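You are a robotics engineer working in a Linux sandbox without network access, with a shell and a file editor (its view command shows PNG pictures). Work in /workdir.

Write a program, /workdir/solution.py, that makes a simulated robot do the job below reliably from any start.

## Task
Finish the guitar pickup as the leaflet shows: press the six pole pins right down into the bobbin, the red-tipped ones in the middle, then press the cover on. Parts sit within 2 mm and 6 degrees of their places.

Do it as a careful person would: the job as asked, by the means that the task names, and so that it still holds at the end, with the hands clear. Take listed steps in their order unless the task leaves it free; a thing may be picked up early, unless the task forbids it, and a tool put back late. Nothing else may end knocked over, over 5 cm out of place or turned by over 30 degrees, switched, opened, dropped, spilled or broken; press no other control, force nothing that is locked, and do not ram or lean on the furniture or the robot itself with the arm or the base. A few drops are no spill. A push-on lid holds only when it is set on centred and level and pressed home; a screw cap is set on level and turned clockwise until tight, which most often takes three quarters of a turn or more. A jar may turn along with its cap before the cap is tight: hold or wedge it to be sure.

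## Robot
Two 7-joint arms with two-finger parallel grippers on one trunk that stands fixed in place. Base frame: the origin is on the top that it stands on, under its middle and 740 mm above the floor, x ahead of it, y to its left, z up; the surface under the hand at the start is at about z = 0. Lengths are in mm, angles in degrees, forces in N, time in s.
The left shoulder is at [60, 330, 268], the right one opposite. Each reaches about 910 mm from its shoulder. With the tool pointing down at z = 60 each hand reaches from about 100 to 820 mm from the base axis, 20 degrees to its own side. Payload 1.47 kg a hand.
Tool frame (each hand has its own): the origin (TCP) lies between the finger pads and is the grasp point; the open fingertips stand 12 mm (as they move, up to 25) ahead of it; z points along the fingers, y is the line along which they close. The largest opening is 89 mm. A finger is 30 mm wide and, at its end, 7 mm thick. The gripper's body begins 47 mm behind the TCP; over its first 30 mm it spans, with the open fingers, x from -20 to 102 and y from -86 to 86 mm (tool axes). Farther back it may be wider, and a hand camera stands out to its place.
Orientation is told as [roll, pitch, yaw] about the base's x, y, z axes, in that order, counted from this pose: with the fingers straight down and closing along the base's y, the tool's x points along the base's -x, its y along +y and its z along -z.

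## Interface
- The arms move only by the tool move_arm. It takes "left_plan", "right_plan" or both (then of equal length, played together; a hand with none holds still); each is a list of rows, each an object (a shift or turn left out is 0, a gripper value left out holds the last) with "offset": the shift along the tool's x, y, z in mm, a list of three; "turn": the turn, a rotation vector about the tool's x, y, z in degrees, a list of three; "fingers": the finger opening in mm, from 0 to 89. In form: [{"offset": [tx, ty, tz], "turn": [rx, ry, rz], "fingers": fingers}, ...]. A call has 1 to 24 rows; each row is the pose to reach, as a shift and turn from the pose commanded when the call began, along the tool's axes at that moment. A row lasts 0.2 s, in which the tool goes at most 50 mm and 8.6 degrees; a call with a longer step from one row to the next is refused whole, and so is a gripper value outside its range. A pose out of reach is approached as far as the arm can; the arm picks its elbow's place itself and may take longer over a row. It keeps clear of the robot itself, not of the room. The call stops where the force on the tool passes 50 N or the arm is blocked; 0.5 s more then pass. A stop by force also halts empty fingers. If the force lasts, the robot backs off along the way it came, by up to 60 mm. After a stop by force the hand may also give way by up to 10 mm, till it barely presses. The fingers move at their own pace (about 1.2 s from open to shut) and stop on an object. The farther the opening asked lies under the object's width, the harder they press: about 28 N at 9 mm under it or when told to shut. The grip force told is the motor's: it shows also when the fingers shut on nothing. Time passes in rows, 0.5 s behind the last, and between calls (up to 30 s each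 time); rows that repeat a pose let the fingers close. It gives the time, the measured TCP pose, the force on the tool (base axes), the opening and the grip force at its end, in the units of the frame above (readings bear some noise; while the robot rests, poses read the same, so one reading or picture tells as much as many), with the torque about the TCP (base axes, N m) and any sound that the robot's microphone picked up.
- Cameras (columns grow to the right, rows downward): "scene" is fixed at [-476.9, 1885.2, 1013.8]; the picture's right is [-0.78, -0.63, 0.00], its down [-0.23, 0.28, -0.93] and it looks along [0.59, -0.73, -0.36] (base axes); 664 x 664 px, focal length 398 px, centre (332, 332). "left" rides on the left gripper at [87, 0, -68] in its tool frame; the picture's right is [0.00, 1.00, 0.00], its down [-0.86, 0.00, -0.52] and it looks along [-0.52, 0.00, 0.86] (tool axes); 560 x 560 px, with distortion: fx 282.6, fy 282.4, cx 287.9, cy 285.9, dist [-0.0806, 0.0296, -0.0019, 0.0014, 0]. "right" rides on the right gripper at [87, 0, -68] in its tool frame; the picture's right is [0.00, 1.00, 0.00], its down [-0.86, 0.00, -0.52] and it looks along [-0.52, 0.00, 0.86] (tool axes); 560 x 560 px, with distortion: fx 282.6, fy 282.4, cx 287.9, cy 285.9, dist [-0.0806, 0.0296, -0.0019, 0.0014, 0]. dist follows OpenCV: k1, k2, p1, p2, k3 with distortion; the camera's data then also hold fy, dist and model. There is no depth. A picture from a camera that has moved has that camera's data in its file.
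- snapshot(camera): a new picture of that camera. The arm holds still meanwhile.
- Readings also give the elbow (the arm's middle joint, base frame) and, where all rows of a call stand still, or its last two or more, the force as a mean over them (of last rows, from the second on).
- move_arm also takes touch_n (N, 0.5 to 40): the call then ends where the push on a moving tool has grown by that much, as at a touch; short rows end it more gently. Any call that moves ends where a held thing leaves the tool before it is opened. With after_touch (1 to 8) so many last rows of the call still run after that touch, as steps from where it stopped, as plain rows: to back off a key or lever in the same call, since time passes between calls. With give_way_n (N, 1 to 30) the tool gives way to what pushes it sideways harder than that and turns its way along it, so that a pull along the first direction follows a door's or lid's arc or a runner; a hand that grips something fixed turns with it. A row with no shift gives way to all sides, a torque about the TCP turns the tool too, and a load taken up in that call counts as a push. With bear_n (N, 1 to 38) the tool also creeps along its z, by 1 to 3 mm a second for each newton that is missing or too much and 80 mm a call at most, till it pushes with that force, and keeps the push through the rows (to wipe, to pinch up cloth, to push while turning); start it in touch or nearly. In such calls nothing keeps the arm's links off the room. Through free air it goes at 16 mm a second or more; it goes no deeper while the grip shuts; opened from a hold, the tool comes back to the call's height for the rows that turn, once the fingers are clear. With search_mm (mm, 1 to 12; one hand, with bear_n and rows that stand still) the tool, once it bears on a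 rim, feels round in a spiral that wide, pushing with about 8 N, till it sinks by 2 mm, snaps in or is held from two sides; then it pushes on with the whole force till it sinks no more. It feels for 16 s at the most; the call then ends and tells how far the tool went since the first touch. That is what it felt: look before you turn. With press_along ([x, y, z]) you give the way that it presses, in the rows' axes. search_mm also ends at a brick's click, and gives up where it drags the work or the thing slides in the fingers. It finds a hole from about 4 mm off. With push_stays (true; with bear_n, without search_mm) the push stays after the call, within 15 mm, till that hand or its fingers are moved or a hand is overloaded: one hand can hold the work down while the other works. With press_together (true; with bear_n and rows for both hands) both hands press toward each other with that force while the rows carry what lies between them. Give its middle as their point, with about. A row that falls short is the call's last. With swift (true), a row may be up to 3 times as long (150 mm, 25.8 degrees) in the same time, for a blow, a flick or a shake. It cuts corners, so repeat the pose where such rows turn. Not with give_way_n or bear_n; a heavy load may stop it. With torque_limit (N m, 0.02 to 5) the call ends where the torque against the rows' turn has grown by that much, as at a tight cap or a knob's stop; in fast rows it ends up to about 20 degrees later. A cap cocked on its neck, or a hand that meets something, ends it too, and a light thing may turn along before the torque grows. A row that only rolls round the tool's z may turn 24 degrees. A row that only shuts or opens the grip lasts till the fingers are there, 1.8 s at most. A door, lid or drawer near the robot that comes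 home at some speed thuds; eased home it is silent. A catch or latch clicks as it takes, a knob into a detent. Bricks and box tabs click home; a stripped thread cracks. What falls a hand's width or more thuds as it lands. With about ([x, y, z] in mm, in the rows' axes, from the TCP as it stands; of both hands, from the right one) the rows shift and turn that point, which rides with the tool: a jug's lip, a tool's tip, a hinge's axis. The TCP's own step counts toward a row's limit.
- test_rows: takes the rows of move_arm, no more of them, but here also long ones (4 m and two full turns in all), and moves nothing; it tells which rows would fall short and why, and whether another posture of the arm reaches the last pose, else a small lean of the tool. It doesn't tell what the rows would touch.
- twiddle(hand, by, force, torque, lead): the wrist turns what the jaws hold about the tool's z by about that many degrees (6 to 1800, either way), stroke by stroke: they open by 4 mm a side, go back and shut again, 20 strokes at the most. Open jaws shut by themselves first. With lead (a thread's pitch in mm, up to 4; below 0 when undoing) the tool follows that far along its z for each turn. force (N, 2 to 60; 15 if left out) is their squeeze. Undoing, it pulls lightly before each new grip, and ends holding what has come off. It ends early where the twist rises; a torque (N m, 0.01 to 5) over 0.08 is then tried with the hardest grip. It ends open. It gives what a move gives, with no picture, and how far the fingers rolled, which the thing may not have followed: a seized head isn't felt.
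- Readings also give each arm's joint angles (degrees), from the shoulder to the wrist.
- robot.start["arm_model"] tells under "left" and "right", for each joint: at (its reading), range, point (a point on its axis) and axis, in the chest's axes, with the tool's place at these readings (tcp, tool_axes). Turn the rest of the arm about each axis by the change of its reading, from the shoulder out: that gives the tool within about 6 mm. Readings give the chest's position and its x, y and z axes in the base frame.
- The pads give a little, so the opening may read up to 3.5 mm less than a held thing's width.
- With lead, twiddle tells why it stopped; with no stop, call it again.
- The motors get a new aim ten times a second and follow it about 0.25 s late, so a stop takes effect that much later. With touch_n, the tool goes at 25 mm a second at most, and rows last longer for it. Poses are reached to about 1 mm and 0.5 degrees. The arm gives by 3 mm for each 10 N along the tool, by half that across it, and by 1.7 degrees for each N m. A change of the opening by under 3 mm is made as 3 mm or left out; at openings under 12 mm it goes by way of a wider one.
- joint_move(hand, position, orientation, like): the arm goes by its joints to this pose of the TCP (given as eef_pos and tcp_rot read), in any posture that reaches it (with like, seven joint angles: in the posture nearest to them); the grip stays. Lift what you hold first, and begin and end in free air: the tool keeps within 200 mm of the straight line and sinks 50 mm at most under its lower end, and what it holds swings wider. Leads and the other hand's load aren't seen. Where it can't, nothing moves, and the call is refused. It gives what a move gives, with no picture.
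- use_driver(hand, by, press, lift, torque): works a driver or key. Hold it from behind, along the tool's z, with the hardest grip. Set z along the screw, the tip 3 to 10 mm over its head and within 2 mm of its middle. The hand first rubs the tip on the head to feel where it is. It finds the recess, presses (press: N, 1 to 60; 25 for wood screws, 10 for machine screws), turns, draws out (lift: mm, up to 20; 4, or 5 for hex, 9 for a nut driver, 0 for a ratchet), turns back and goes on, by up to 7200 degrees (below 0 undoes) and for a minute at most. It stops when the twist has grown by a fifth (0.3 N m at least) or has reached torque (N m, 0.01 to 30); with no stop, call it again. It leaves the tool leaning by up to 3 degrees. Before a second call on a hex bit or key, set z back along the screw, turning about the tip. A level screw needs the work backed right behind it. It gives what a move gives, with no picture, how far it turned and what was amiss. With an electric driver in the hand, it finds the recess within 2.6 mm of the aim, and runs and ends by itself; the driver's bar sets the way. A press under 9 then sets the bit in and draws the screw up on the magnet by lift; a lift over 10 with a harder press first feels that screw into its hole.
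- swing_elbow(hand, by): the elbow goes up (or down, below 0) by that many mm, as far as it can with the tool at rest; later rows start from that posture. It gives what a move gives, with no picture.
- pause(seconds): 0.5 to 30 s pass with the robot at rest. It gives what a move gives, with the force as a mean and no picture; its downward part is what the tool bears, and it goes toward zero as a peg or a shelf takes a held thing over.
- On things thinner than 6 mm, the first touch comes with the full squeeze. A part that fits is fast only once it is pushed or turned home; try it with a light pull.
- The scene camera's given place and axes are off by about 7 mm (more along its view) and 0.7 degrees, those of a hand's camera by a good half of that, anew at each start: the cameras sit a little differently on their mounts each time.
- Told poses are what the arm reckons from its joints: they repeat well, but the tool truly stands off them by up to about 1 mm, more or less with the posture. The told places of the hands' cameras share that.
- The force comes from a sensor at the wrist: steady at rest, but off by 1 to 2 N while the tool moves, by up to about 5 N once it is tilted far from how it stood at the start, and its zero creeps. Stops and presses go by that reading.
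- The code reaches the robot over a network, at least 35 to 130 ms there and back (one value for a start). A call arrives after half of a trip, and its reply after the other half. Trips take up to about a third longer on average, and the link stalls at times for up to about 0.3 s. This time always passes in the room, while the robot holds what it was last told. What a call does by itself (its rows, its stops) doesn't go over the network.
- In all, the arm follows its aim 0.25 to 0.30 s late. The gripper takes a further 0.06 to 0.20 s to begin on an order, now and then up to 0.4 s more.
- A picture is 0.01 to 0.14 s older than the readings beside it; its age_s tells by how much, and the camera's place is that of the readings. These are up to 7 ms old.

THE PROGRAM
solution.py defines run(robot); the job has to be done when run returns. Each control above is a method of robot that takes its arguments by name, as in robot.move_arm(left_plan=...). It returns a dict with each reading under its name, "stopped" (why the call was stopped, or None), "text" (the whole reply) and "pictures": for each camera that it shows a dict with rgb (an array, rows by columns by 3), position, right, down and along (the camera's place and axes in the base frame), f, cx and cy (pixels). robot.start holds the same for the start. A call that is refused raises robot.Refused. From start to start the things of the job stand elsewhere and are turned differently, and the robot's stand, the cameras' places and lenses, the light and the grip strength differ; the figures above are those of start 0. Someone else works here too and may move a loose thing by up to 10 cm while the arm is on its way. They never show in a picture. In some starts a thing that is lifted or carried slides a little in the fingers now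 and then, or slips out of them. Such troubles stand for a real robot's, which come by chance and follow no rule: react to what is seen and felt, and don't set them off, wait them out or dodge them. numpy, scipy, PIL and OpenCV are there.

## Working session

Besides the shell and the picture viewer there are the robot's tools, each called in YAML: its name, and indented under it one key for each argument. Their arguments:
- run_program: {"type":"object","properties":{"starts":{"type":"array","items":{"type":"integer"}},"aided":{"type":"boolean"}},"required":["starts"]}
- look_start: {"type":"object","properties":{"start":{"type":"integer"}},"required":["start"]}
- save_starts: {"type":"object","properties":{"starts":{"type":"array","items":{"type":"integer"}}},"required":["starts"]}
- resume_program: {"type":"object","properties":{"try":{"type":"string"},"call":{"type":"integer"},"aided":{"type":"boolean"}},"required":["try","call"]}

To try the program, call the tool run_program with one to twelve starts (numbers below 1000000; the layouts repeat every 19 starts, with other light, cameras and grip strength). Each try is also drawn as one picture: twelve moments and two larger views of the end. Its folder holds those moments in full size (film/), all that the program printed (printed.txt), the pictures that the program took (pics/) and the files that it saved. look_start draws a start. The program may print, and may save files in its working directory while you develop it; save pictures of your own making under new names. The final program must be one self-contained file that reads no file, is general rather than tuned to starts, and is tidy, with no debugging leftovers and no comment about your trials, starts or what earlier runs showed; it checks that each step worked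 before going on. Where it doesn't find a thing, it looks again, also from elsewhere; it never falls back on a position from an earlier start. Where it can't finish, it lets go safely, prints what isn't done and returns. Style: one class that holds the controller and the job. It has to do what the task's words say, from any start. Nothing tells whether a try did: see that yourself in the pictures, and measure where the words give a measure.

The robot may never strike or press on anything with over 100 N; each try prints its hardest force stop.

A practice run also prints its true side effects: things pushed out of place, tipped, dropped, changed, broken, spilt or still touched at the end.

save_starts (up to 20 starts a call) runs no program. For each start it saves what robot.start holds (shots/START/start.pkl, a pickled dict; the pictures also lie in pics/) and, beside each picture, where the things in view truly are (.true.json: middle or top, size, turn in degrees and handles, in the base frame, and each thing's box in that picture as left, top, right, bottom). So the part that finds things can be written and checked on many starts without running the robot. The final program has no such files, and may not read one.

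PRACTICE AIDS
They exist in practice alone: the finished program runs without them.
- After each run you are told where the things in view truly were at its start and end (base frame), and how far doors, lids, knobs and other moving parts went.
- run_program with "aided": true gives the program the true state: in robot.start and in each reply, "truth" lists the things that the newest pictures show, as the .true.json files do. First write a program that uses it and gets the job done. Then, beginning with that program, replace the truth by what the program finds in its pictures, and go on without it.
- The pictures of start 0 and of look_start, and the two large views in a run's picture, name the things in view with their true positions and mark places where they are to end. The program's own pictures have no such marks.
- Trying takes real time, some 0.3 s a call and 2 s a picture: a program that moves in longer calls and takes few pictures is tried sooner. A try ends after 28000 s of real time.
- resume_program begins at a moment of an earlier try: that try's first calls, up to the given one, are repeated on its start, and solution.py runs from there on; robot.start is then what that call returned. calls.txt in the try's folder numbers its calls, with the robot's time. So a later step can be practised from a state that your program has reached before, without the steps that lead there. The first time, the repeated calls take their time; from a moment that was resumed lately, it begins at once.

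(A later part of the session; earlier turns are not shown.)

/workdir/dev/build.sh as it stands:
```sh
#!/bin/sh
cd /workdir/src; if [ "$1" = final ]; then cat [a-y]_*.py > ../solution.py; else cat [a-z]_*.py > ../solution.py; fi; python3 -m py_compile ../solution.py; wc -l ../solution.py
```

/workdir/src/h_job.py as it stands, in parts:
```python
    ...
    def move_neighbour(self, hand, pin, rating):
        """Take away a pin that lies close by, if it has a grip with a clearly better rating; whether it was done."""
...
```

run_program:
  starts: [346,359,365,321]
  aided: true

```text
start 346: the program ran to its end; ended at 1272 s after 678 calls; force stops 0; side effects: none; picture: runs/043_start346/film.png
truly, at the start (base frame, mm): clamped pickup bobbin middle [245.0, -10.0, 29.0], turned -90.0 degrees; plain pole pin middle [186.0, 169.0, 13.0], turned -95.0 degrees; plain pole pin middle [221.0, 73.0, 13.0], turned -119.0 degrees; red-tipped pole pin middle [209.0, 161.0, 13.0], turned 74.0 degrees; red-tipped pole pin middle [261.0, 96.0, 23.0], turned -90.0 degrees; plain pole pin middle [303.0, 191.0, 3.0], turned -158.0 degrees; plain pole pin middle [300.0, 102.0, 13.0], turned -124.0 degrees; cream pickup cover middle [210.0, -121.0, 17.0], turned 7.0 degrees; pickup leaflet middle [517.0, -84.0, 133.0], turned -76.0 degrees; pickup board middle [255.0, -10.0, 9.0], turned -90.0 degrees
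truly, at the end (base frame, mm): clamped pickup bobbin middle [245.0, -29.0, 29.0], turned -90.0 degrees; plain pole pin middle [245.0, -3.0, 41.0], turned -84.0 degrees; plain pole pin middle [245.0, -55.0, 41.0], turned -114.0 degrees; red-tipped pole pin middle [245.0, -34.0, 42.0], turned -118.0 degrees; red-tipped pole pin middle [245.0, -23.0, 42.0], turned -90.0 degrees; plain pole pin middle [245.0, -13.0, 41.0], turned -84.0 degrees; plain pole pin middle [245.0, -44.0, 41.0], turned -151.0 degrees; cream pickup cover middle [245.0, -29.0, 41.0], turned 90.0 degrees; pickup board middle [255.0, -10.0, 9.0], turned -90.0 degrees; pickup leaflet middle [517.0, -84.0, 133.0], turned -76.0 degrees
Looking again: the plain pin left the fingers.
Looking again: the plain pin left the fingers.
Looking again: the plain pin left the fingers.

start 359: the program ran to its end; ended at 895 s after 509 calls; force stops 0; side effects: none; picture: runs/043_start359/film.png
truly, at the start (base frame, mm): clamped pickup bobbin middle [253.0, -16.0, 29.0], turned -86.0 degrees; plain pole pin middle [234.0, 182.0, 3.0], turned -137.0 degrees; plain pole pin middle [230.0, 89.0, 22.0], turned -86.0 degrees; red-tipped pole pin middle [227.0, 155.0, 13.0], turned -123.0 degrees; red-tipped pole pin middle [315.0, 25.0, 13.0], turned 171.0 degrees; plain pole pin middle [310.0, 171.0, 13.0], turned -160.0 degrees; plain pole pin middle [260.0, 115.0, 22.0], turned -86.0 degrees; cream pickup cover middle [201.0, -128.0, 17.0], turned -6.0 degrees; pickup leaflet middle [547.0, 47.0, 133.0], turned -89.0 degrees; pickup board middle [263.0, -16.0, 9.0], turned -86.0 degrees
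truly, at the end (base frame, mm): clamped pickup bobbin middle [253.0, -17.0, 29.0], turned -86.0 degrees; plain pole pin middle [251.0, 9.0, 41.0], turned 86.0 degrees; plain pole pin middle [254.0, -32.0, 41.0], turned -87.0 degrees; red-tipped pole pin middle [253.0, -22.0, 42.0], turned -88.0 degrees; red-tipped pole pin middle [253.0, -11.0, 42.0], turned 59.0 degrees; plain pole pin middle [255.0, -42.0, 41.0], turned -127.0 degrees; plain pole pin middle [252.0, -1.0, 41.0], turned 93.0 degrees; cream pickup cover middle [253.0, -17.0, 41.0], turned -86.0 degrees; pickup board middle [263.0, -16.0, 9.0], turned -86.0 degrees; pickup leaflet middle [547.0, 47.0, 133.0], turned -89.0 degrees

start 365: the program ran to its end; ended at 1534 s after 804 calls; force stops 0; side effects: none; picture: runs/043_start365/film.png
truly, at the start (base frame, mm): clamped pickup bobbin middle [245.0, -10.0, 29.0], turned -90.0 degrees; plain pole pin middle [221.0, 73.0, 13.0], turned -119.0 degrees; red-tipped pole pin middle [209.0, 161.0, 13.0], turned 74.0 degrees; red-tipped pole pin middle [261.0, 96.0, 23.0], turned -90.0 degrees; plain pole pin middle [303.0, 191.0, 3.0], turned -158.0 degrees; plain pole pin middle [300.0, 102.0, 13.0], turned -124.0 degrees; cream pickup cover middle [210.0, -121.0, 17.0], turned 7.0 degrees; pickup leaflet middle [517.0, -84.0, 133.0], turned -76.0 degrees; pickup board middle [255.0, -10.0, 9.0], turned -90.0 degrees
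truly, at the end (base frame, mm): clamped pickup bobbin middle [245.0, -30.0, 29.0], turned -89.0 degrees; plain pole pin middle [245.0, -14.0, 41.0], turned 98.0 degrees; plain pole pin middle [245.0, -56.0, 41.0], turned 33.0 degrees; red-tipped pole pin middle [245.0, -35.0, 42.0], turned 10.0 degrees; red-tipped pole pin middle [245.0, -24.0, 42.0], turned 90.0 degrees; plain pole pin middle [245.0, -45.0, 41.0], turned 76.0 degrees; plain pole pin middle [245.0, -4.0, 41.0], turned 66.0 degrees; cream pickup cover middle [245.0, -30.0, 41.0], turned -89.0 degrees; pickup board middle [255.0, -10.0, 9.0], turned -90.0 degrees; pickup leaflet middle [517.0, -84.0, 133.0], turned -76.0 degrees
Looking again: the plain pin left the fingers.
Looking again: the plain pin left the fingers.
Looking again: the fingers didn't get the plain pin.
Looking again: the plain pin left the fingers.

start 321: the program ran to its end; ended at 941 s after 517 calls; force stops 0; side effects: none; picture: runs/043_start321/film.png
truly, at the start (base frame, mm): clamped pickup bobbin middle [253.0, -16.0, 29.0], turned -86.0 degrees; plain pole pin middle [234.0, 182.0, 3.0], turned -137.0 degrees; plain pole pin middle [230.0, 89.0, 22.0], turned -86.0 degrees; red-tipped pole pin middle [227.0, 155.0, 13.0], turned -123.0 degrees; red-tipped pole pin middle [315.0, 25.0, 13.0], turned 171.0 degrees; plain pole pin middle [310.0, 171.0, 13.0], turned -160.0 degrees; plain pole pin middle [260.0, 115.0, 22.0], turned -86.0 degrees; cream pickup cover middle [201.0, -128.0, 17.0], turned -6.0 degrees; pickup leaflet middle [547.0, 47.0, 133.0], turned -89.0 degrees; pickup board middle [263.0, -16.0, 9.0], turned -86.0 degrees
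truly, at the end (base frame, mm): clamped pickup bobbin middle [253.0, -16.0, 29.0], turned -86.0 degrees; plain pole pin middle [251.0, 10.0, 41.0], turned 99.0 degrees; plain pole pin middle [254.0, -32.0, 41.0], turned -87.0 degrees; red-tipped pole pin middle [253.0, -22.0, 42.0], turned -85.0 degrees; red-tipped pole pin middle [253.0, -11.0, 42.0], turned 20.0 degrees; plain pole pin middle [255.0, -42.0, 41.0], turned -105.0 degrees; plain pole pin middle [252.0, -1.0, 41.0], turned 96.0 degrees; cream pickup cover middle [253.0, -16.0, 41.0], turned 94.0 degrees; pickup board middle [263.0, -16.0, 9.0], turned -86.0 degrees; pickup leaflet middle [547.0, 47.0, 133.0], turned -89.0 degrees
```

```bash
cd /workdir; for r in 346 365; do echo == $r; grep -n "RAISED\|locate_pin\|move_neigh\|shove\|END\|fit_pin" runs/043_start$r/trace.txt | grep -v "take RAISED\|glide RAISED\|lay_down RAISED" | cut -c1-170; done; grep -c "move_neighbour.*True" runs/043*/trace.txt
```

```text
== 346
41:  41.7 locate_pin (red) -> (<top=[261.   96.1  32. ] yaw=89.56 padding=0.00 kind=red standing=True>, left)
92: 100.1 fit_pin (2, red) -> None
118: 128.2 locate_pin (red) -> (<top=[209.8 160.2  16. ] yaw=162.94 padding=0.00 kind=red standing=False pointed=True>, right)
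145: 171.6 move_neighbour (right, <top=[209.8 160.2  16. ] yaw=162.94 padding=0.00 kind=red standing=False pointed=True>, inf) -> True
160: 199.5 locate_pin (red) -> (<top=[209.2 160.9  16. ] yaw=163.00 padding=0.00 kind=red standing=False pointed=True>, right)
191: 248.3 locate_pin (red) -> (<top=[319.1 290.5   6. ] yaw=79.03 padding=0.00 kind=red standing=False pointed=True>, left)
221: 286.1 locate_pin (red) -> (<top=[343.9 417.6  19. ] yaw=89.66 padding=0.00 kind=red standing=True>, left)
275: 352.4 fit_pin (3, red) -> None
282: 356.4 locate_pin (plain) -> (<top=[303.1 191.6   6. ] yaw=21.25 padding=0.00 kind=plain standing=False pointed=False>, left)
313: 396.8 locate_pin (plain) -> (<top=[345.3 419.4   6. ] yaw=79.29 padding=0.00 kind=plain standing=False pointed=False>, left)
359: 460.7 locate_pin (plain) -> (<top=[344.1 417.5  17. ] yaw=89.77 padding=0.00 kind=plain standing=True>, left)
409: 518.8 fit_pin (1, plain) -> None
416: 522.7 locate_pin (plain) -> (<top=[299.2 102.6  16. ] yaw=84.92 padding=0.00 kind=plain standing=False pointed=False>, left)
447: 560.5 locate_pin (plain) -> (<top=[344.9 419.3   6. ] yaw=78.50 padding=0.00 kind=plain standing=False pointed=False>, left)
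482: 607.0 fit_pin RAISED the plain pin left the fingers
505: 630.6 locate_pin (plain) -> (<top=[342.3 414.1   6. ] yaw=89.10 padding=0.00 kind=plain standing=False pointed=False>, left)
551: 695.1 locate_pin (plain) -> (<top=[343.6 417.9  17. ] yaw=89.69 padding=0.00 kind=plain standing=True>, left)
601: 753.7 fit_pin (4, plain) -> None
608: 758.6 locate_pin (plain) -> (<top=[318.8 339.9   6. ] yaw=79.78 padding=0.00 kind=plain standing=False pointed=False>, left)
642: 803.4 fit_pin RAISED the plain pin left the fingers
665: 827.4 locate_pin (plain) -> (<top=[316.5 335.9   6. ] yaw=77.25 padding=0.00 kind=plain standing=False pointed=False>, left)
711: 892.2 locate_pin (plain) -> (<top=[344.3 337.9  17. ] yaw=89.66 padding=0.00 kind=plain standing=True>, left)
761: 949.1 fit_pin (0, plain) -> None
768: 953.1 locate_pin (plain) -> (<top=[220.9  72.   16. ] yaw=148.41 padding=0.00 kind=plain standing=False pointed=False>, left)
772: 953.1 move_neighbour (left, <top=[220.9  72.   16. ] yaw=148.41 padding=0.00 kind=plain standing=False pointed=False>, inf) -> False
792: 990.6 shove_block (left, <top=[220.9  72.   16. ] yaw=148.41 padding=0.00 kind=plain standing=False pointed=False>, inf) -> True
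796: 992.2 locate_pin (plain) -> (<top=[220.4  72.5  16. ] yaw=148.61 padding=0.00 kind=plain standing=False pointed=False>, left)
816:1019.3 fit_pin RAISED the plain pin left the fingers
845:1048.1 locate_pin (plain) -> (<top=[294.1 230.    6. ] yaw=108.08 padding=0.00 kind=plain standing=False pointed=False>, left)
876:1083.5 locate_pin (plain) -> (<top=[343.  339.4   6. ] yaw=78.55 padding=0.00 kind=plain standing=False pointed=False>, left)
922:1147.4 locate_pin (plain) -> (<top=[343.8 338.3  17. ] yaw=89.63 padding=0.00 kind=plain standing=True>, left)
978:1215.6 fit_pin (5, plain) -> None
1031:1268.7 END {'left': array([-2.6, -2.1, -1.9, -0.1, -0.6,  0.2]), 'right': array([-2.3,  3.6, -1.4, -0.5, -0.3, -0.4])} cpu 106.727657892
== 365
41:  38.7 locate_pin (red) -> (<top=[260.3  95.5  32. ] yaw=90.32 padding=0.00 kind=red standing=True>, left)
102: 106.8 fit_pin (2, red) -> None
128: 137.7 locate_pin (red) -> (<top=[209.4 161.6  16. ] yaw=163.37 padding=0.00 kind=red standing=False pointed=True>, right)
147: 167.2 move_neighbour RAISED the plain pin left the fingers
148: 167.2 fit_pin RAISED the plain pin left the fingers
174: 197.8 locate_pin (red) -> (<top=[209.9 161.8  16. ] yaw=161.82 padding=0.00 kind=red standing=False pointed=True>, right)
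205: 243.2 locate_pin (red) -> (<top=[344.  289.5   6. ] yaw=80.71 padding=0.00 kind=red standing=False pointed=True>, left)
235: 280.5 locate_pin (red) -> (<top=[344.1 336.1  19. ] yaw=90.34 padding=0.00 kind=red standing=True>, left)
285: 343.1 fit_pin (3, red) -> None
294: 353.4 locate_pin (plain) -> (<top=[252.5 255.5   6. ] yaw=40.96 padding=0.00 kind=plain standing=False pointed=False>, right)
325: 403.2 locate_pin (plain) -> (<top=[342.6 288.9   6. ] yaw=80.21 padding=0.00 kind=plain standing=False pointed=False>, left)
371: 465.8 locate_pin (plain) -> (<top=[344.4 336.3  17. ] yaw=90.36 padding=0.00 kind=plain standing=True>, left)
423: 531.0 fit_pin (1, plain) -> None
430: 535.3 locate_pin (plain) -> (<top=[302.4 190.7   6. ] yaw=23.99 padding=0.00 kind=plain standing=False pointed=False>, left)
450: 561.5 fit_pin RAISED the plain pin left the fingers
479: 589.8 locate_pin (plain) -> (<top=[313.8 217.8   6. ] yaw=9.58 padding=0.00 kind=plain standing=False pointed=False>, left)
495: 605.5 fit_pin RAISED the fingers didn't get the plain pin
528: 642.4 locate_pin (plain) -> (<top=[351.4 285.6   6. ] yaw=8.22 padding=0.00 kind=plain standing=False pointed=False>, left)
574: 701.6 locate_pin (plain) -> (<top=[345.  339.8   6. ] yaw=79.81 padding=0.00 kind=plain standing=False pointed=False>, left)
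620: 763.7 locate_pin (plain) -> (<top=[344.1 336.2  17. ] yaw=90.41 padding=0.00 kind=plain standing=True>, left)
671: 830.5 fit_pin (4, plain) -> None
678: 834.6 locate_pin (plain) -> (<top=[298.8 101.5  16. ] yaw=85.28 padding=0.00 kind=plain standing=False pointed=False>, left)
709: 870.9 locate_pin (plain) -> (<top=[345.3 340.    6. ] yaw=80.02 padding=0.00 kind=plain standing=False pointed=False>, left)
755: 933.0 locate_pin (plain) -> (<top=[344.5 336.4  17. ] yaw=90.36 padding=0.00 kind=plain standing=True>, left)
807: 997.7 fit_pin (0, plain) -> None
814:1004.5 locate_pin (plain) -> (<top=[219.8  71.3  16. ] yaw=147.90 padding=0.00 kind=plain standing=False pointed=False>, left)
818:1004.5 move_neighbour (left, <top=[219.8  71.3  16. ] yaw=147.90 padding=0.00 kind=plain standing=False pointed=False>, inf) -> False
837:1040.1 shove_block (left, <top=[219.8  71.3  16. ] yaw=147.90 padding=0.00 kind=plain standing=False pointed=False>, inf) -> True
841:1041.6 locate_pin (plain) -> (<top=[219.7  71.4  16. ] yaw=148.35 padding=0.00 kind=plain standing=False pointed=False>, left)
872:1084.8 locate_pin (plain) -> (<top=[346.4 338.3   6. ] yaw=79.62 padding=0.00 kind=plain standing=False pointed=False>, left)
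918:1147.1 locate_pin (plain) -> (<top=[344.8 336.5  17. ] yaw=90.22 padding=0.00 kind=plain standing=True>, left)
934:1165.2 measure_block RAISED the plain pin left the fingers
935:1165.2 fit_pin RAISED the plain pin left the fingers
971:1213.8 locate_pin (plain) -> (<top=[316.7 225.3   6. ] yaw=130.50 padding=0.00 kind=plain standing=False pointed=False>, left)
1003:1260.2 locate_pin (plain) -> (<top=[345.1 339.    6. ] yaw=79.95 padding=0.00 kind=plain standing=False pointed=False>, left)
1050:1326.5 locate_pin (plain) -> (<top=[319.4 337.7   6. ] yaw=79.80 padding=0.00 kind=plain standing=False pointed=False>, left)
1096:1390.0 locate_pin (plain) -> (<top=[318.5 336.3  17. ] yaw=90.38 padding=0.00 kind=plain standing=True>, left)
1147:1450.4 fit_pin (5, plain) -> None
1214:1527.4 END {'left': array([-0.1, -1.4,  0.7, -0. , -0.1, -0.2]), 'right': array([ 1.6,  2.1,  1.5,  0.3, -0.2, -0. ])} cpu 134.642751694
runs/043_start321/trace.txt:2
runs/043_start346/trace.txt:1
runs/043_start359/trace.txt:0
runs/043_start365/trace.txt:0
```

```bash
cd /workdir; awk 'length>120 {print FILENAME": "FNR}' src/[a-y]_*.py; sh dev/build.sh final; python -m pyflakes solution.py 2>&1 | head; python - <<'E'
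import re,ast
s=open('/workdir/solution.py').read()
t=ast.parse(s)
for n in ast.walk(t):
    if isinstance(n,ast.FunctionDef) and len(re.findall(r'\b'+n.name+r'\b',s))<2: print('unused',n.name)
for n in t.body:
    if isinstance(n,ast.Assign):
        for x in ast.walk(n.targets[0]):
            if isinstance(x,ast.Name) and len(re.findall(r'\b'+x.id+r'\b',s))<2: print('unused const',x.id)
print([type(n).__name__ for n in t.body if not isinstance(n,(ast.Assign,ast.Import,ast.ImportFrom))])
print(re.findall(r'open\(|pickle|truth|print\(.*',s))
E
cp solution.py dev/final_v3.py; tail -32 solution.py
```

```text
1426 ../solution.py
python3.13: No module named pyflakes
unused __init__
['Expr', 'ClassDef', 'FunctionDef']
['print(f"Looking again: {trouble}.")', 'print(f"Not done: {len(self.to_do)} pins and the cover are not pressed home.")']
        if self.to_do and self.setbacks and (stuck or self.stray_on_bobbin(view)):
            self.brush_bobbin()
            self.measure_block()
        self.to_do.sort(key=lambda step: not self.filled[step[0]])
        while self.to_do:
            self.fit_pin(*self.to_do[0])
            self.to_do, self.setbacks, self.tried, self.laid = self.to_do[1:], 0, [], []
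            if not self.to_do:
                self.check_pins()
        self.loose = []
        self.fit_cover()

    def check_pins(self):
        self.measure_block()
        self.to_do = [step for step in ORDER if not self.filled[step[0]]]

    def run(self):
        while not self.cover_home and self.setbacks < 12:
            try:
                self.work()
            except (RuntimeError, self.robot.Refused) as trouble:
                print(f"Looking again: {trouble}.")
                self.setbacks += 1
        for _ in range(2):
            with suppress(RuntimeError, self.robot.Refused):
                self.clear_hands()
        if not self.cover_home:
            print(f"Not done: {len(self.to_do)} pins and the cover are not pressed home.")


def run(robot):
    PickupJob(robot).run()
```

run_program:
  starts: [400,401,402,403,404,405,406,407,408,409,410,411]

```text
start 400: the program ran to its end; ended at 651 s after 378 calls; force stops 0; side effects: none; picture: runs/044_start400/film.png
truly, at the start (base frame, mm): clamped pickup bobbin middle [248.0, -106.0, 29.0], turned -88.0 degrees; plain pole pin middle [228.0, 47.0, 22.0], turned -88.0 degrees; plain pole pin middle [229.0, -1.0, 22.0], turned -88.0 degrees; red-tipped pole pin middle [228.0, 23.0, 23.0], turned -88.0 degrees; red-tipped pole pin middle [261.0, 0.0, 23.0], turned -88.0 degrees; plain pole pin middle [329.0, 82.0, 13.0], turned -127.0 degrees; plain pole pin middle [260.0, 24.0, 22.0], turned -88.0 degrees; cream pickup cover middle [310.0, -219.0, 17.0], turned -142.0 degrees; pickup leaflet middle [547.0, -94.0, 133.0], turned -92.0 degrees; pickup board middle [258.0, -106.0, 9.0], turned -88.0 degrees
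truly, at the end (base frame, mm): clamped pickup bobbin middle [248.0, -107.0, 29.0], turned -88.0 degrees; plain pole pin middle [248.0, -91.0, 41.0], turned -89.0 degrees; plain pole pin middle [248.0, -81.0, 41.0], turned -90.0 degrees; red-tipped pole pin middle [248.0, -112.0, 42.0], turned -89.0 degrees; red-tipped pole pin middle [248.0, -102.0, 42.0], turned -89.0 degrees; plain pole pin middle [249.0, -133.0, 41.0], turned -96.0 degrees; plain pole pin middle [249.0, -122.0, 41.0], turned -88.0 degrees; cream pickup cover middle [248.0, -107.0, 41.0], turned -88.0 degrees; pickup board middle [258.0, -106.0, 9.0], turned -88.0 degrees; pickup leaflet middle [547.0, -94.0, 133.0], turned -92.0 degrees

start 401: the program ran to its end; ended at 1154 s after 621 calls; force stops 0; side effects: none; picture: runs/044_start401/film.png
truly, at the start (base frame, mm): clamped pickup bobbin middle [244.0, -30.0, 29.0], turned -170.0 degrees; plain pole pin middle [230.0, 151.0, 22.0], turned -90.0 degrees; plain pole pin middle [243.0, 75.0, 13.0], turned -86.0 degrees; red-tipped pole pin middle [200.0, 165.0, 13.0], turned -85.0 degrees; red-tipped pole pin middle [262.0, 103.0, 23.0], turned -90.0 degrees; plain pole pin middle [317.0, 145.0, 13.0], turned -99.0 degrees; plain pole pin middle [262.0, 127.0, 22.0], turned -90.0 degrees; cream pickup cover middle [252.0, -179.0, 17.0], turned 108.0 degrees; pickup leaflet middle [516.0, -118.0, 133.0], turned -85.0 degrees; pickup board middle [256.0, -3.0, 9.0], turned -90.0 degrees
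truly, at the end (base frame, mm): clamped pickup bobbin middle [244.0, -31.0, 29.0], turned -170.0 degrees; plain pole pin middle [229.0, -33.0, 41.0], turned 175.0 degrees; plain pole pin middle [219.0, -35.0, 41.0], turned -167.0 degrees; red-tipped pole pin middle [249.0, -30.0, 42.0], turned 81.0 degrees; red-tipped pole pin middle [239.0, -31.0, 42.0], turned -171.0 degrees; plain pole pin middle [270.0, -26.0, 41.0], turned 179.0 degrees; plain pole pin middle [260.0, -28.0, 41.0], turned 172.0 degrees; cream pickup cover middle [244.0, -31.0, 41.0], turned 10.0 degrees; pickup board middle [256.0, -3.0, 9.0], turned -90.0 degrees; pickup leaflet middle [516.0, -118.0, 133.0], turned -85.0 degrees
Looking again: the red pin left the fingers.
Looking again: the red pin left the fingers.
Looking again: the plain pin left the fingers.

start 402: the program ran to its end; ended at 943 s after 499 calls; force stops 0; side effects: none; picture: runs/044_start402/film.png
truly, at the start (base frame, mm): clamped pickup bobbin middle [243.0, -65.0, 29.0], turned -95.0 degrees; plain pole pin middle [239.0, 90.0, 22.0], turned -95.0 degrees; plain pole pin middle [235.0, 42.0, 22.0], turned -95.0 degrees; red-tipped pole pin middle [237.0, 66.0, 23.0], turned -95.0 degrees; red-tipped pole pin middle [276.0, 22.0, 13.0], turned -107.0 degrees; plain pole pin middle [336.0, 51.0, 13.0], turned 176.0 degrees; plain pole pin middle [313.0, 44.0, 13.0], turned 138.0 degrees; cream pickup cover middle [183.0, -182.0, 17.0], turned -123.0 degrees; pickup leaflet middle [517.0, -200.0, 133.0], turned -99.0 degrees; pickup board middle [253.0, -65.0, 9.0], turned -95.0 degrees
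truly, at the end (base frame, mm): clamped pickup bobbin middle [241.0, -82.0, 29.0], turned -95.0 degrees; plain pole pin middle [240.0, -98.0, 41.0], turned -95.0 degrees; plain pole pin middle [242.0, -67.0, 41.0], turned -97.0 degrees; red-tipped pole pin middle [241.0, -87.0, 42.0], turned -95.0 degrees; red-tipped pole pin middle [241.0, -77.0, 42.0], turned -114.0 degrees; plain pole pin middle [243.0, -56.0, 41.0], turned 100.0 degrees; plain pole pin middle [239.0, -108.0, 41.0], turned -111.0 degrees; cream pickup cover middle [241.0, -82.0, 41.0], turned -94.0 degrees; pickup board middle [253.0, -66.0, 9.0], turned -95.0 degrees; pickup leaflet middle [517.0, -200.0, 133.0], turned -99.0 degrees
Looking again: the fingers didn't get the plain pin.

start 403: the program ran to its end; ended at 1095 s after 579 calls; force stops 0; side effects: none; picture: runs/044_start403/film.png
truly, at the start (base frame, mm): clamped pickup bobbin middle [245.0, -10.0, 29.0], turned -90.0 degrees; plain pole pin middle [300.0, 102.0, 13.0], turned -124.0 degrees; cream pickup cover middle [210.0, -121.0, 17.0], turned 7.0 degrees; pickup leaflet middle [517.0, -84.0, 133.0], turned -76.0 degrees; pickup board middle [255.0, -10.0, 9.0], turned -90.0 degrees
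truly, at the end (base frame, mm): clamped pickup bobbin middle [244.0, -28.0, 29.0], turned -90.0 degrees; plain pole pin middle [244.0, -13.0, 41.0], turned -81.0 degrees; plain pole pin middle [244.0, -54.0, 41.0], turned -119.0 degrees; red-tipped pole pin middle [244.0, -33.0, 42.0], turned -85.0 degrees; red-tipped pole pin middle [244.0, -23.0, 42.0], turned -91.0 degrees; plain pole pin middle [244.0, -44.0, 41.0], turned -25.0 degrees; plain pole pin middle [244.0, -2.0, 41.0], turned -114.0 degrees; cream pickup cover middle [244.0, -28.0, 41.0], turned 89.0 degrees; pickup board middle [255.0, -10.0, 9.0], turned -90.0 degrees; pickup leaflet middle [517.0, -84.0, 133.0], turned -76.0 degrees

start 404: the program ran to its end; ended at 1297 s after 664 calls; force stops 0; side effects: none; picture: runs/044_start404/film.png
truly, at the start (base frame, mm): clamped pickup bobbin middle [246.0, -23.0, 29.0], turned -90.0 degrees; red-tipped pole pin middle [262.0, 83.0, 23.0], turned -90.0 degrees; plain pole pin middle [326.0, 192.0, 3.0], turned 11.0 degrees; plain pole pin middle [300.0, 96.0, 13.0], turned -155.0 degrees; cream pickup cover middle [233.0, -185.0, 17.0], turned -4.0 degrees; pickup leaflet middle [512.0, -108.0, 133.0], turned -102.0 degrees; pickup board middle [256.0, -23.0, 9.0], turned -90.0 degrees
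truly, at the end (base frame, mm): clamped pickup bobbin middle [247.0, -23.0, 29.0], turned -90.0 degrees; plain pole pin middle [247.0, -8.0, 41.0], turned 0.0 degrees; plain pole pin middle [247.0, -39.0, 41.0], turned 90.0 degrees; red-tipped pole pin middle [247.0, -28.0, 42.0], turned -106.0 degrees; red-tipped pole pin middle [247.0, -18.0, 42.0], turned 147.0 degrees; plain pole pin middle [247.0, -49.0, 41.0], turned -4.0 degrees; plain pole pin middle [246.0, 3.0, 41.0], turned 72.0 degrees; cream pickup cover middle [247.0, -23.0, 41.0], turned 91.0 degrees; pickup board middle [256.0, -23.0, 9.0], turned -90.0 degrees; pickup leaflet middle [512.0, -108.0, 133.0], turned -102.0 degrees
Looking again: the red pin left the fingers.
Looking again: the fingers didn't get the red pin.
Looking again: the plain pin left the fingers.

start 405: the program ran to its end; ended at 630 s after 370 calls; force stops 0; side effects: none; picture: runs/044_start405/film.png
truly, at the start (base frame, mm): clamped pickup bobbin middle [245.0, -110.0, 29.0], turned -90.0 degrees; plain pole pin middle [229.0, 44.0, 22.0], turned -90.0 degrees; plain pole pin middle [229.0, -4.0, 22.0], turned -90.0 degrees; red-tipped pole pin middle [229.0, 20.0, 23.0], turned -90.0 degrees; red-tipped pole pin middle [261.0, -4.0, 23.0], turned -90.0 degrees; plain pole pin middle [318.0, 79.0, 13.0], turned -123.0 degrees; plain pole pin middle [261.0, 20.0, 22.0], turned -90.0 degrees; cream pickup cover middle [273.0, -222.0, 17.0], turned -43.0 degrees; pickup leaflet middle [526.0, -12.0, 133.0], turned -81.0 degrees; pickup board middle [255.0, -110.0, 9.0], turned -90.0 degrees
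truly, at the end (base frame, mm): clamped pickup bobbin middle [245.0, -110.0, 29.0], turned -90.0 degrees; plain pole pin middle [245.0, -95.0, 41.0], turned -91.0 degrees; plain pole pin middle [245.0, -84.0, 41.0], turned -90.0 degrees; red-tipped pole pin middle [245.0, -115.0, 42.0], turned -91.0 degrees; red-tipped pole pin middle [245.0, -105.0, 42.0], turned -91.0 degrees; plain pole pin middle [245.0, -136.0, 41.0], turned -85.0 degrees; plain pole pin middle [245.0, -126.0, 41.0], turned -90.0 degrees; cream pickup cover middle [245.0, -110.0, 41.0], turned -90.0 degrees; pickup board middle [255.0, -110.0, 9.0], turned -90.0 degrees; pickup leaflet middle [526.0, -12.0, 133.0], turned -81.0 degrees

start 406: the program ran to its end; ended at 917 s after 509 calls; force stops 0; side effects: none; picture: runs/044_start406/film.png
truly, at the start (base frame, mm): clamped pickup bobbin middle [272.0, -115.0, 29.0], turned -63.0 degrees; red-tipped pole pin middle [261.0, -4.0, 23.0], turned -90.0 degrees; plain pole pin middle [287.0, 74.0, 13.0], turned -30.0 degrees; plain pole pin middle [261.0, 20.0, 22.0], turned -90.0 degrees; cream pickup cover middle [279.0, -272.0, 17.0], turned 157.0 degrees; pickup leaflet middle [538.0, -174.0, 133.0], turned -96.0 degrees; pickup board middle [255.0, -110.0, 9.0], turned -90.0 degrees
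truly, at the end (base frame, mm): clamped pickup bobbin middle [272.0, -115.0, 29.0], turned -63.0 degrees; plain pole pin middle [284.0, -138.0, 41.0], turned -58.0 degrees; plain pole pin middle [279.0, -129.0, 41.0], turned -62.0 degrees; red-tipped pole pin middle [274.0, -120.0, 42.0], turned -60.0 degrees; red-tipped pole pin middle [270.0, -111.0, 42.0], turned -64.0 degrees; plain pole pin middle [260.0, -92.0, 41.0], turned -91.0 degrees; plain pole pin middle [265.0, -101.0, 41.0], turned -62.0 degrees; cream pickup cover middle [272.0, -115.0, 41.0], turned 117.0 degrees; pickup board middle [255.0, -110.0, 9.0], turned -90.0 degrees; pickup leaflet middle [538.0, -174.0, 133.0], turned -96.0 degrees

start 407: the program ran to its end; ended at 1223 s after 655 calls; force stops 0; side effects: none; picture: runs/044_start407/film.png
truly, at the start (base frame, mm): clamped pickup bobbin middle [245.0, -160.0, 29.0], turned -90.0 degrees; plain pole pin middle [229.0, -54.0, 22.0], turned -90.0 degrees; red-tipped pole pin middle [200.0, -43.0, 13.0], turned -93.0 degrees; red-tipped pole pin middle [272.0, -77.0, 13.0], turned 9.0 degrees; plain pole pin middle [275.0, 14.0, 13.0], turned 35.0 degrees; plain pole pin middle [261.0, -30.0, 22.0], turned -90.0 degrees; cream pickup cover middle [287.0, -273.0, 17.0], turned 59.0 degrees; pickup leaflet middle [523.0, -212.0, 133.0], turned -73.0 degrees; pickup board middle [255.0, -160.0, 9.0], turned -90.0 degrees
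truly, at the end (base frame, mm): clamped pickup bobbin middle [246.0, -178.0, 29.0], turned -90.0 degrees; plain pole pin middle [246.0, -204.0, 41.0], turned -109.0 degrees; plain pole pin middle [246.0, -194.0, 41.0], turned -90.0 degrees; red-tipped pole pin middle [246.0, -173.0, 42.0], turned -85.0 degrees; red-tipped pole pin middle [246.0, -183.0, 42.0], turned -115.0 degrees; plain pole pin middle [246.0, -152.0, 41.0], turned -20.0 degrees; plain pole pin middle [246.0, -162.0, 41.0], turned -64.0 degrees; cream pickup cover middle [246.0, -178.0, 41.0], turned 90.0 degrees; pickup board middle [255.0, -160.0, 9.0], turned -90.0 degrees; pickup leaflet middle [523.0, -212.0, 133.0], turned -73.0 degrees; ukulele neck middle [133.0, -162.0, -247.0], turned -90.0 degrees; ukulele board middle [228.0, -160.0, -261.0], turned -90.0 degrees
truly, parts that move: brown carton left bottom flap turns from 90 (shut) to 0 (open) degrees: -1.1 at the start, -1.1 to -1.1 on the way, -1.1 at the end; brown carton front bottom flap turns from 90 (shut) to 0 (open) degrees: 0.2 at the start, 0.2 to 0.2 on the way, 0.2 at the end; brown carton right bottom flap turns from 90 (shut) to 0 (open) degrees: 1 at the start, 1 to 1 on the way, 1 at the end
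Looking again: the plain pin left the fingers.

start 408: the program ran to its end; ended at 894 s after 542 calls; force stops 0; side effects: none; picture: runs/044_start408/film.png
truly, at the start (base frame, mm): clamped pickup bobbin middle [223.0, -67.0, 29.0], turned -144.0 degrees; plain pole pin middle [211.0, 134.0, 13.0], turned -112.0 degrees; plain pole pin middle [228.0, 63.0, 22.0], turned -92.0 degrees; red-tipped pole pin middle [228.0, 87.0, 23.0], turned -92.0 degrees; red-tipped pole pin middle [260.0, 62.0, 23.0], turned -92.0 degrees; plain pole pin middle [335.0, 95.0, 13.0], turned 118.0 degrees; plain pole pin middle [286.0, 75.0, 13.0], turned -137.0 degrees; cream pickup cover middle [163.0, -217.0, 17.0], turned -49.0 degrees; pickup leaflet middle [528.0, -64.0, 133.0], turned -87.0 degrees; pickup board middle [250.0, -44.0, 9.0], turned -92.0 degrees
truly, at the end (base frame, mm): clamped pickup bobbin middle [223.0, -68.0, 29.0], turned -144.0 degrees; plain pole pin middle [244.0, -52.0, 41.0], turned -104.0 degrees; plain pole pin middle [211.0, -77.0, 41.0], turned -144.0 degrees; red-tipped pole pin middle [228.0, -65.0, 42.0], turned -143.0 degrees; red-tipped pole pin middle [219.0, -71.0, 42.0], turned -139.0 degrees; plain pole pin middle [236.0, -58.0, 41.0], turned -169.0 degrees; plain pole pin middle [202.0, -83.0, 41.0], turned -164.0 degrees; cream pickup cover middle [223.0, -68.0, 41.0], turned -144.0 degrees; pickup board middle [250.0, -44.0, 9.0], turned -92.0 degrees; pickup leaflet middle [528.0, -64.0, 133.0], turned -87.0 degrees

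start 409: the program ran to its end; ended at 693 s after 441 calls; force stops 0; side effects: none; picture: runs/044_start409/film.png
truly, at the start (base frame, mm): clamped pickup bobbin middle [207.0, -19.0, 29.0], turned -167.0 degrees; red-tipped pole pin middle [206.0, 57.0, 23.0], turned -89.0 degrees; plain pole pin middle [243.0, 98.0, 13.0], turned 73.0 degrees; plain pole pin middle [206.0, 81.0, 22.0], turned -89.0 degrees; cream pickup cover middle [173.0, -226.0, 17.0], turned -56.0 degrees; pickup leaflet middle [481.0, -57.0, 133.0], turned -81.0 degrees; pickup board middle [202.0, -49.0, 9.0], turned -89.0 degrees
truly, at the end (base frame, mm): clamped pickup bobbin middle [208.0, -19.0, 29.0], turned -167.0 degrees; plain pole pin middle [192.0, -22.0, 41.0], turned 13.0 degrees; plain pole pin middle [182.0, -25.0, 41.0], turned 14.0 degrees; red-tipped pole pin middle [213.0, -18.0, 42.0], turned -168.0 degrees; red-tipped pole pin middle [202.0, -20.0, 42.0], turned -166.0 degrees; plain pole pin middle [233.0, -13.0, 41.0], turned -150.0 degrees; plain pole pin middle [223.0, -15.0, 41.0], turned -166.0 degrees; cream pickup cover middle [208.0, -19.0, 41.0], turned -167.0 degrees; pickup board middle [202.0, -49.0, 9.0], turned -89.0 degrees; pickup leaflet middle [481.0, -57.0, 133.0], turned -81.0 degrees

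start 410: the program ran to its end; ended at 847 s after 442 calls; force stops 0; side effects: none; picture: runs/044_start410/film.png
truly, at the start (base frame, mm): clamped pickup bobbin middle [249.0, -39.0, 29.0], turned -88.0 degrees; plain pole pin middle [229.0, 114.0, 22.0], turned -88.0 degrees; plain pole pin middle [230.0, 66.0, 22.0], turned -88.0 degrees; red-tipped pole pin middle [229.0, 90.0, 23.0], turned -88.0 degrees; red-tipped pole pin middle [258.0, 41.0, 13.0], turned -108.0 degrees; plain pole pin middle [263.0, 146.0, 13.0], turned -177.0 degrees; plain pole pin middle [261.0, 91.0, 22.0], turned -88.0 degrees; cream pickup cover middle [204.0, -208.0, 17.0], turned 11.0 degrees; pickup leaflet middle [530.0, 58.0, 133.0], turned -88.0 degrees; pickup board middle [259.0, -39.0, 9.0], turned -88.0 degrees
truly, at the end (base frame, mm): clamped pickup bobbin middle [250.0, -59.0, 29.0], turned -89.0 degrees; plain pole pin middle [249.0, -43.0, 41.0], turned 91.0 degrees; plain pole pin middle [249.0, -33.0, 41.0], turned 91.0 degrees; red-tipped pole pin middle [249.0, -53.0, 42.0], turned 91.0 degrees; red-tipped pole pin middle [250.0, -64.0, 42.0], turned 71.0 degrees; plain pole pin middle [250.0, -85.0, 41.0], turned 101.0 degrees; plain pole pin middle [250.0, -74.0, 41.0], turned -89.0 degrees; cream pickup cover middle [250.0, -59.0, 41.0], turned 91.0 degrees; pickup board middle [259.0, -39.0, 9.0], turned -88.0 degrees; pickup leaflet middle [530.0, 58.0, 133.0], turned -88.0 degrees

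start 411: the program ran to its end; ended at 678 s after 381 calls; force stops 0; side effects: none; picture: runs/044_start411/film.png
truly, at the start (base frame, mm): clamped pickup bobbin middle [245.0, -110.0, 29.0], turned -90.0 degrees; plain pole pin middle [229.0, 44.0, 22.0], turned -90.0 degrees; plain pole pin middle [229.0, -4.0, 22.0], turned -90.0 degrees; red-tipped pole pin middle [229.0, 20.0, 23.0], turned -90.0 degrees; red-tipped pole pin middle [330.0, -86.0, 13.0], turned -126.0 degrees; plain pole pin middle [261.0, 44.0, 22.0], turned -90.0 degrees; plain pole pin middle [261.0, 20.0, 22.0], turned -90.0 degrees; cream pickup cover middle [298.0, -279.0, 17.0], turned -10.0 degrees; pickup leaflet middle [513.0, -98.0, 133.0], turned -75.0 degrees; pickup board middle [255.0, -110.0, 9.0], turned -90.0 degrees
truly, at the end (base frame, mm): clamped pickup bobbin middle [245.0, -110.0, 29.0], turned -90.0 degrees; plain pole pin middle [245.0, -95.0, 41.0], turned -112.0 degrees; plain pole pin middle [245.0, -136.0, 41.0], turned -90.0 degrees; red-tipped pole pin middle [245.0, -105.0, 42.0], turned -90.0 degrees; red-tipped pole pin middle [245.0, -115.0, 42.0], turned -117.0 degrees; plain pole pin middle [245.0, -84.0, 41.0], turned -91.0 degrees; plain pole pin middle [245.0, -126.0, 41.0], turned -90.0 degrees; cream pickup cover middle [245.0, -110.0, 41.0], turned -90.0 degrees; pickup board middle [255.0, -110.0, 9.0], turned -90.0 degrees; pickup leaflet middle [513.0, -98.0, 133.0], turned -75.0 degrees; guitar body board middle [232.0, -110.0, -162.0], turned -90.0 degrees; ukulele neck middle [133.0, -112.0, -247.0], turned -90.0 degrees; ukulele board middle [228.0, -110.0, -261.0], turned -90.0 degrees
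truly, parts that move: brown carton left bottom flap turns from 90 (shut) to 0 (open) degrees: -1.1 at the start, -1.1 to -1.1 on the way, -1.1 at the end; brown carton right bottom flap turns from 90 (shut) to 0 (open) degrees: 1 at the start, 1 to 1 on the way, 1 at the end
Looking again: the red pin left the fingers.
```

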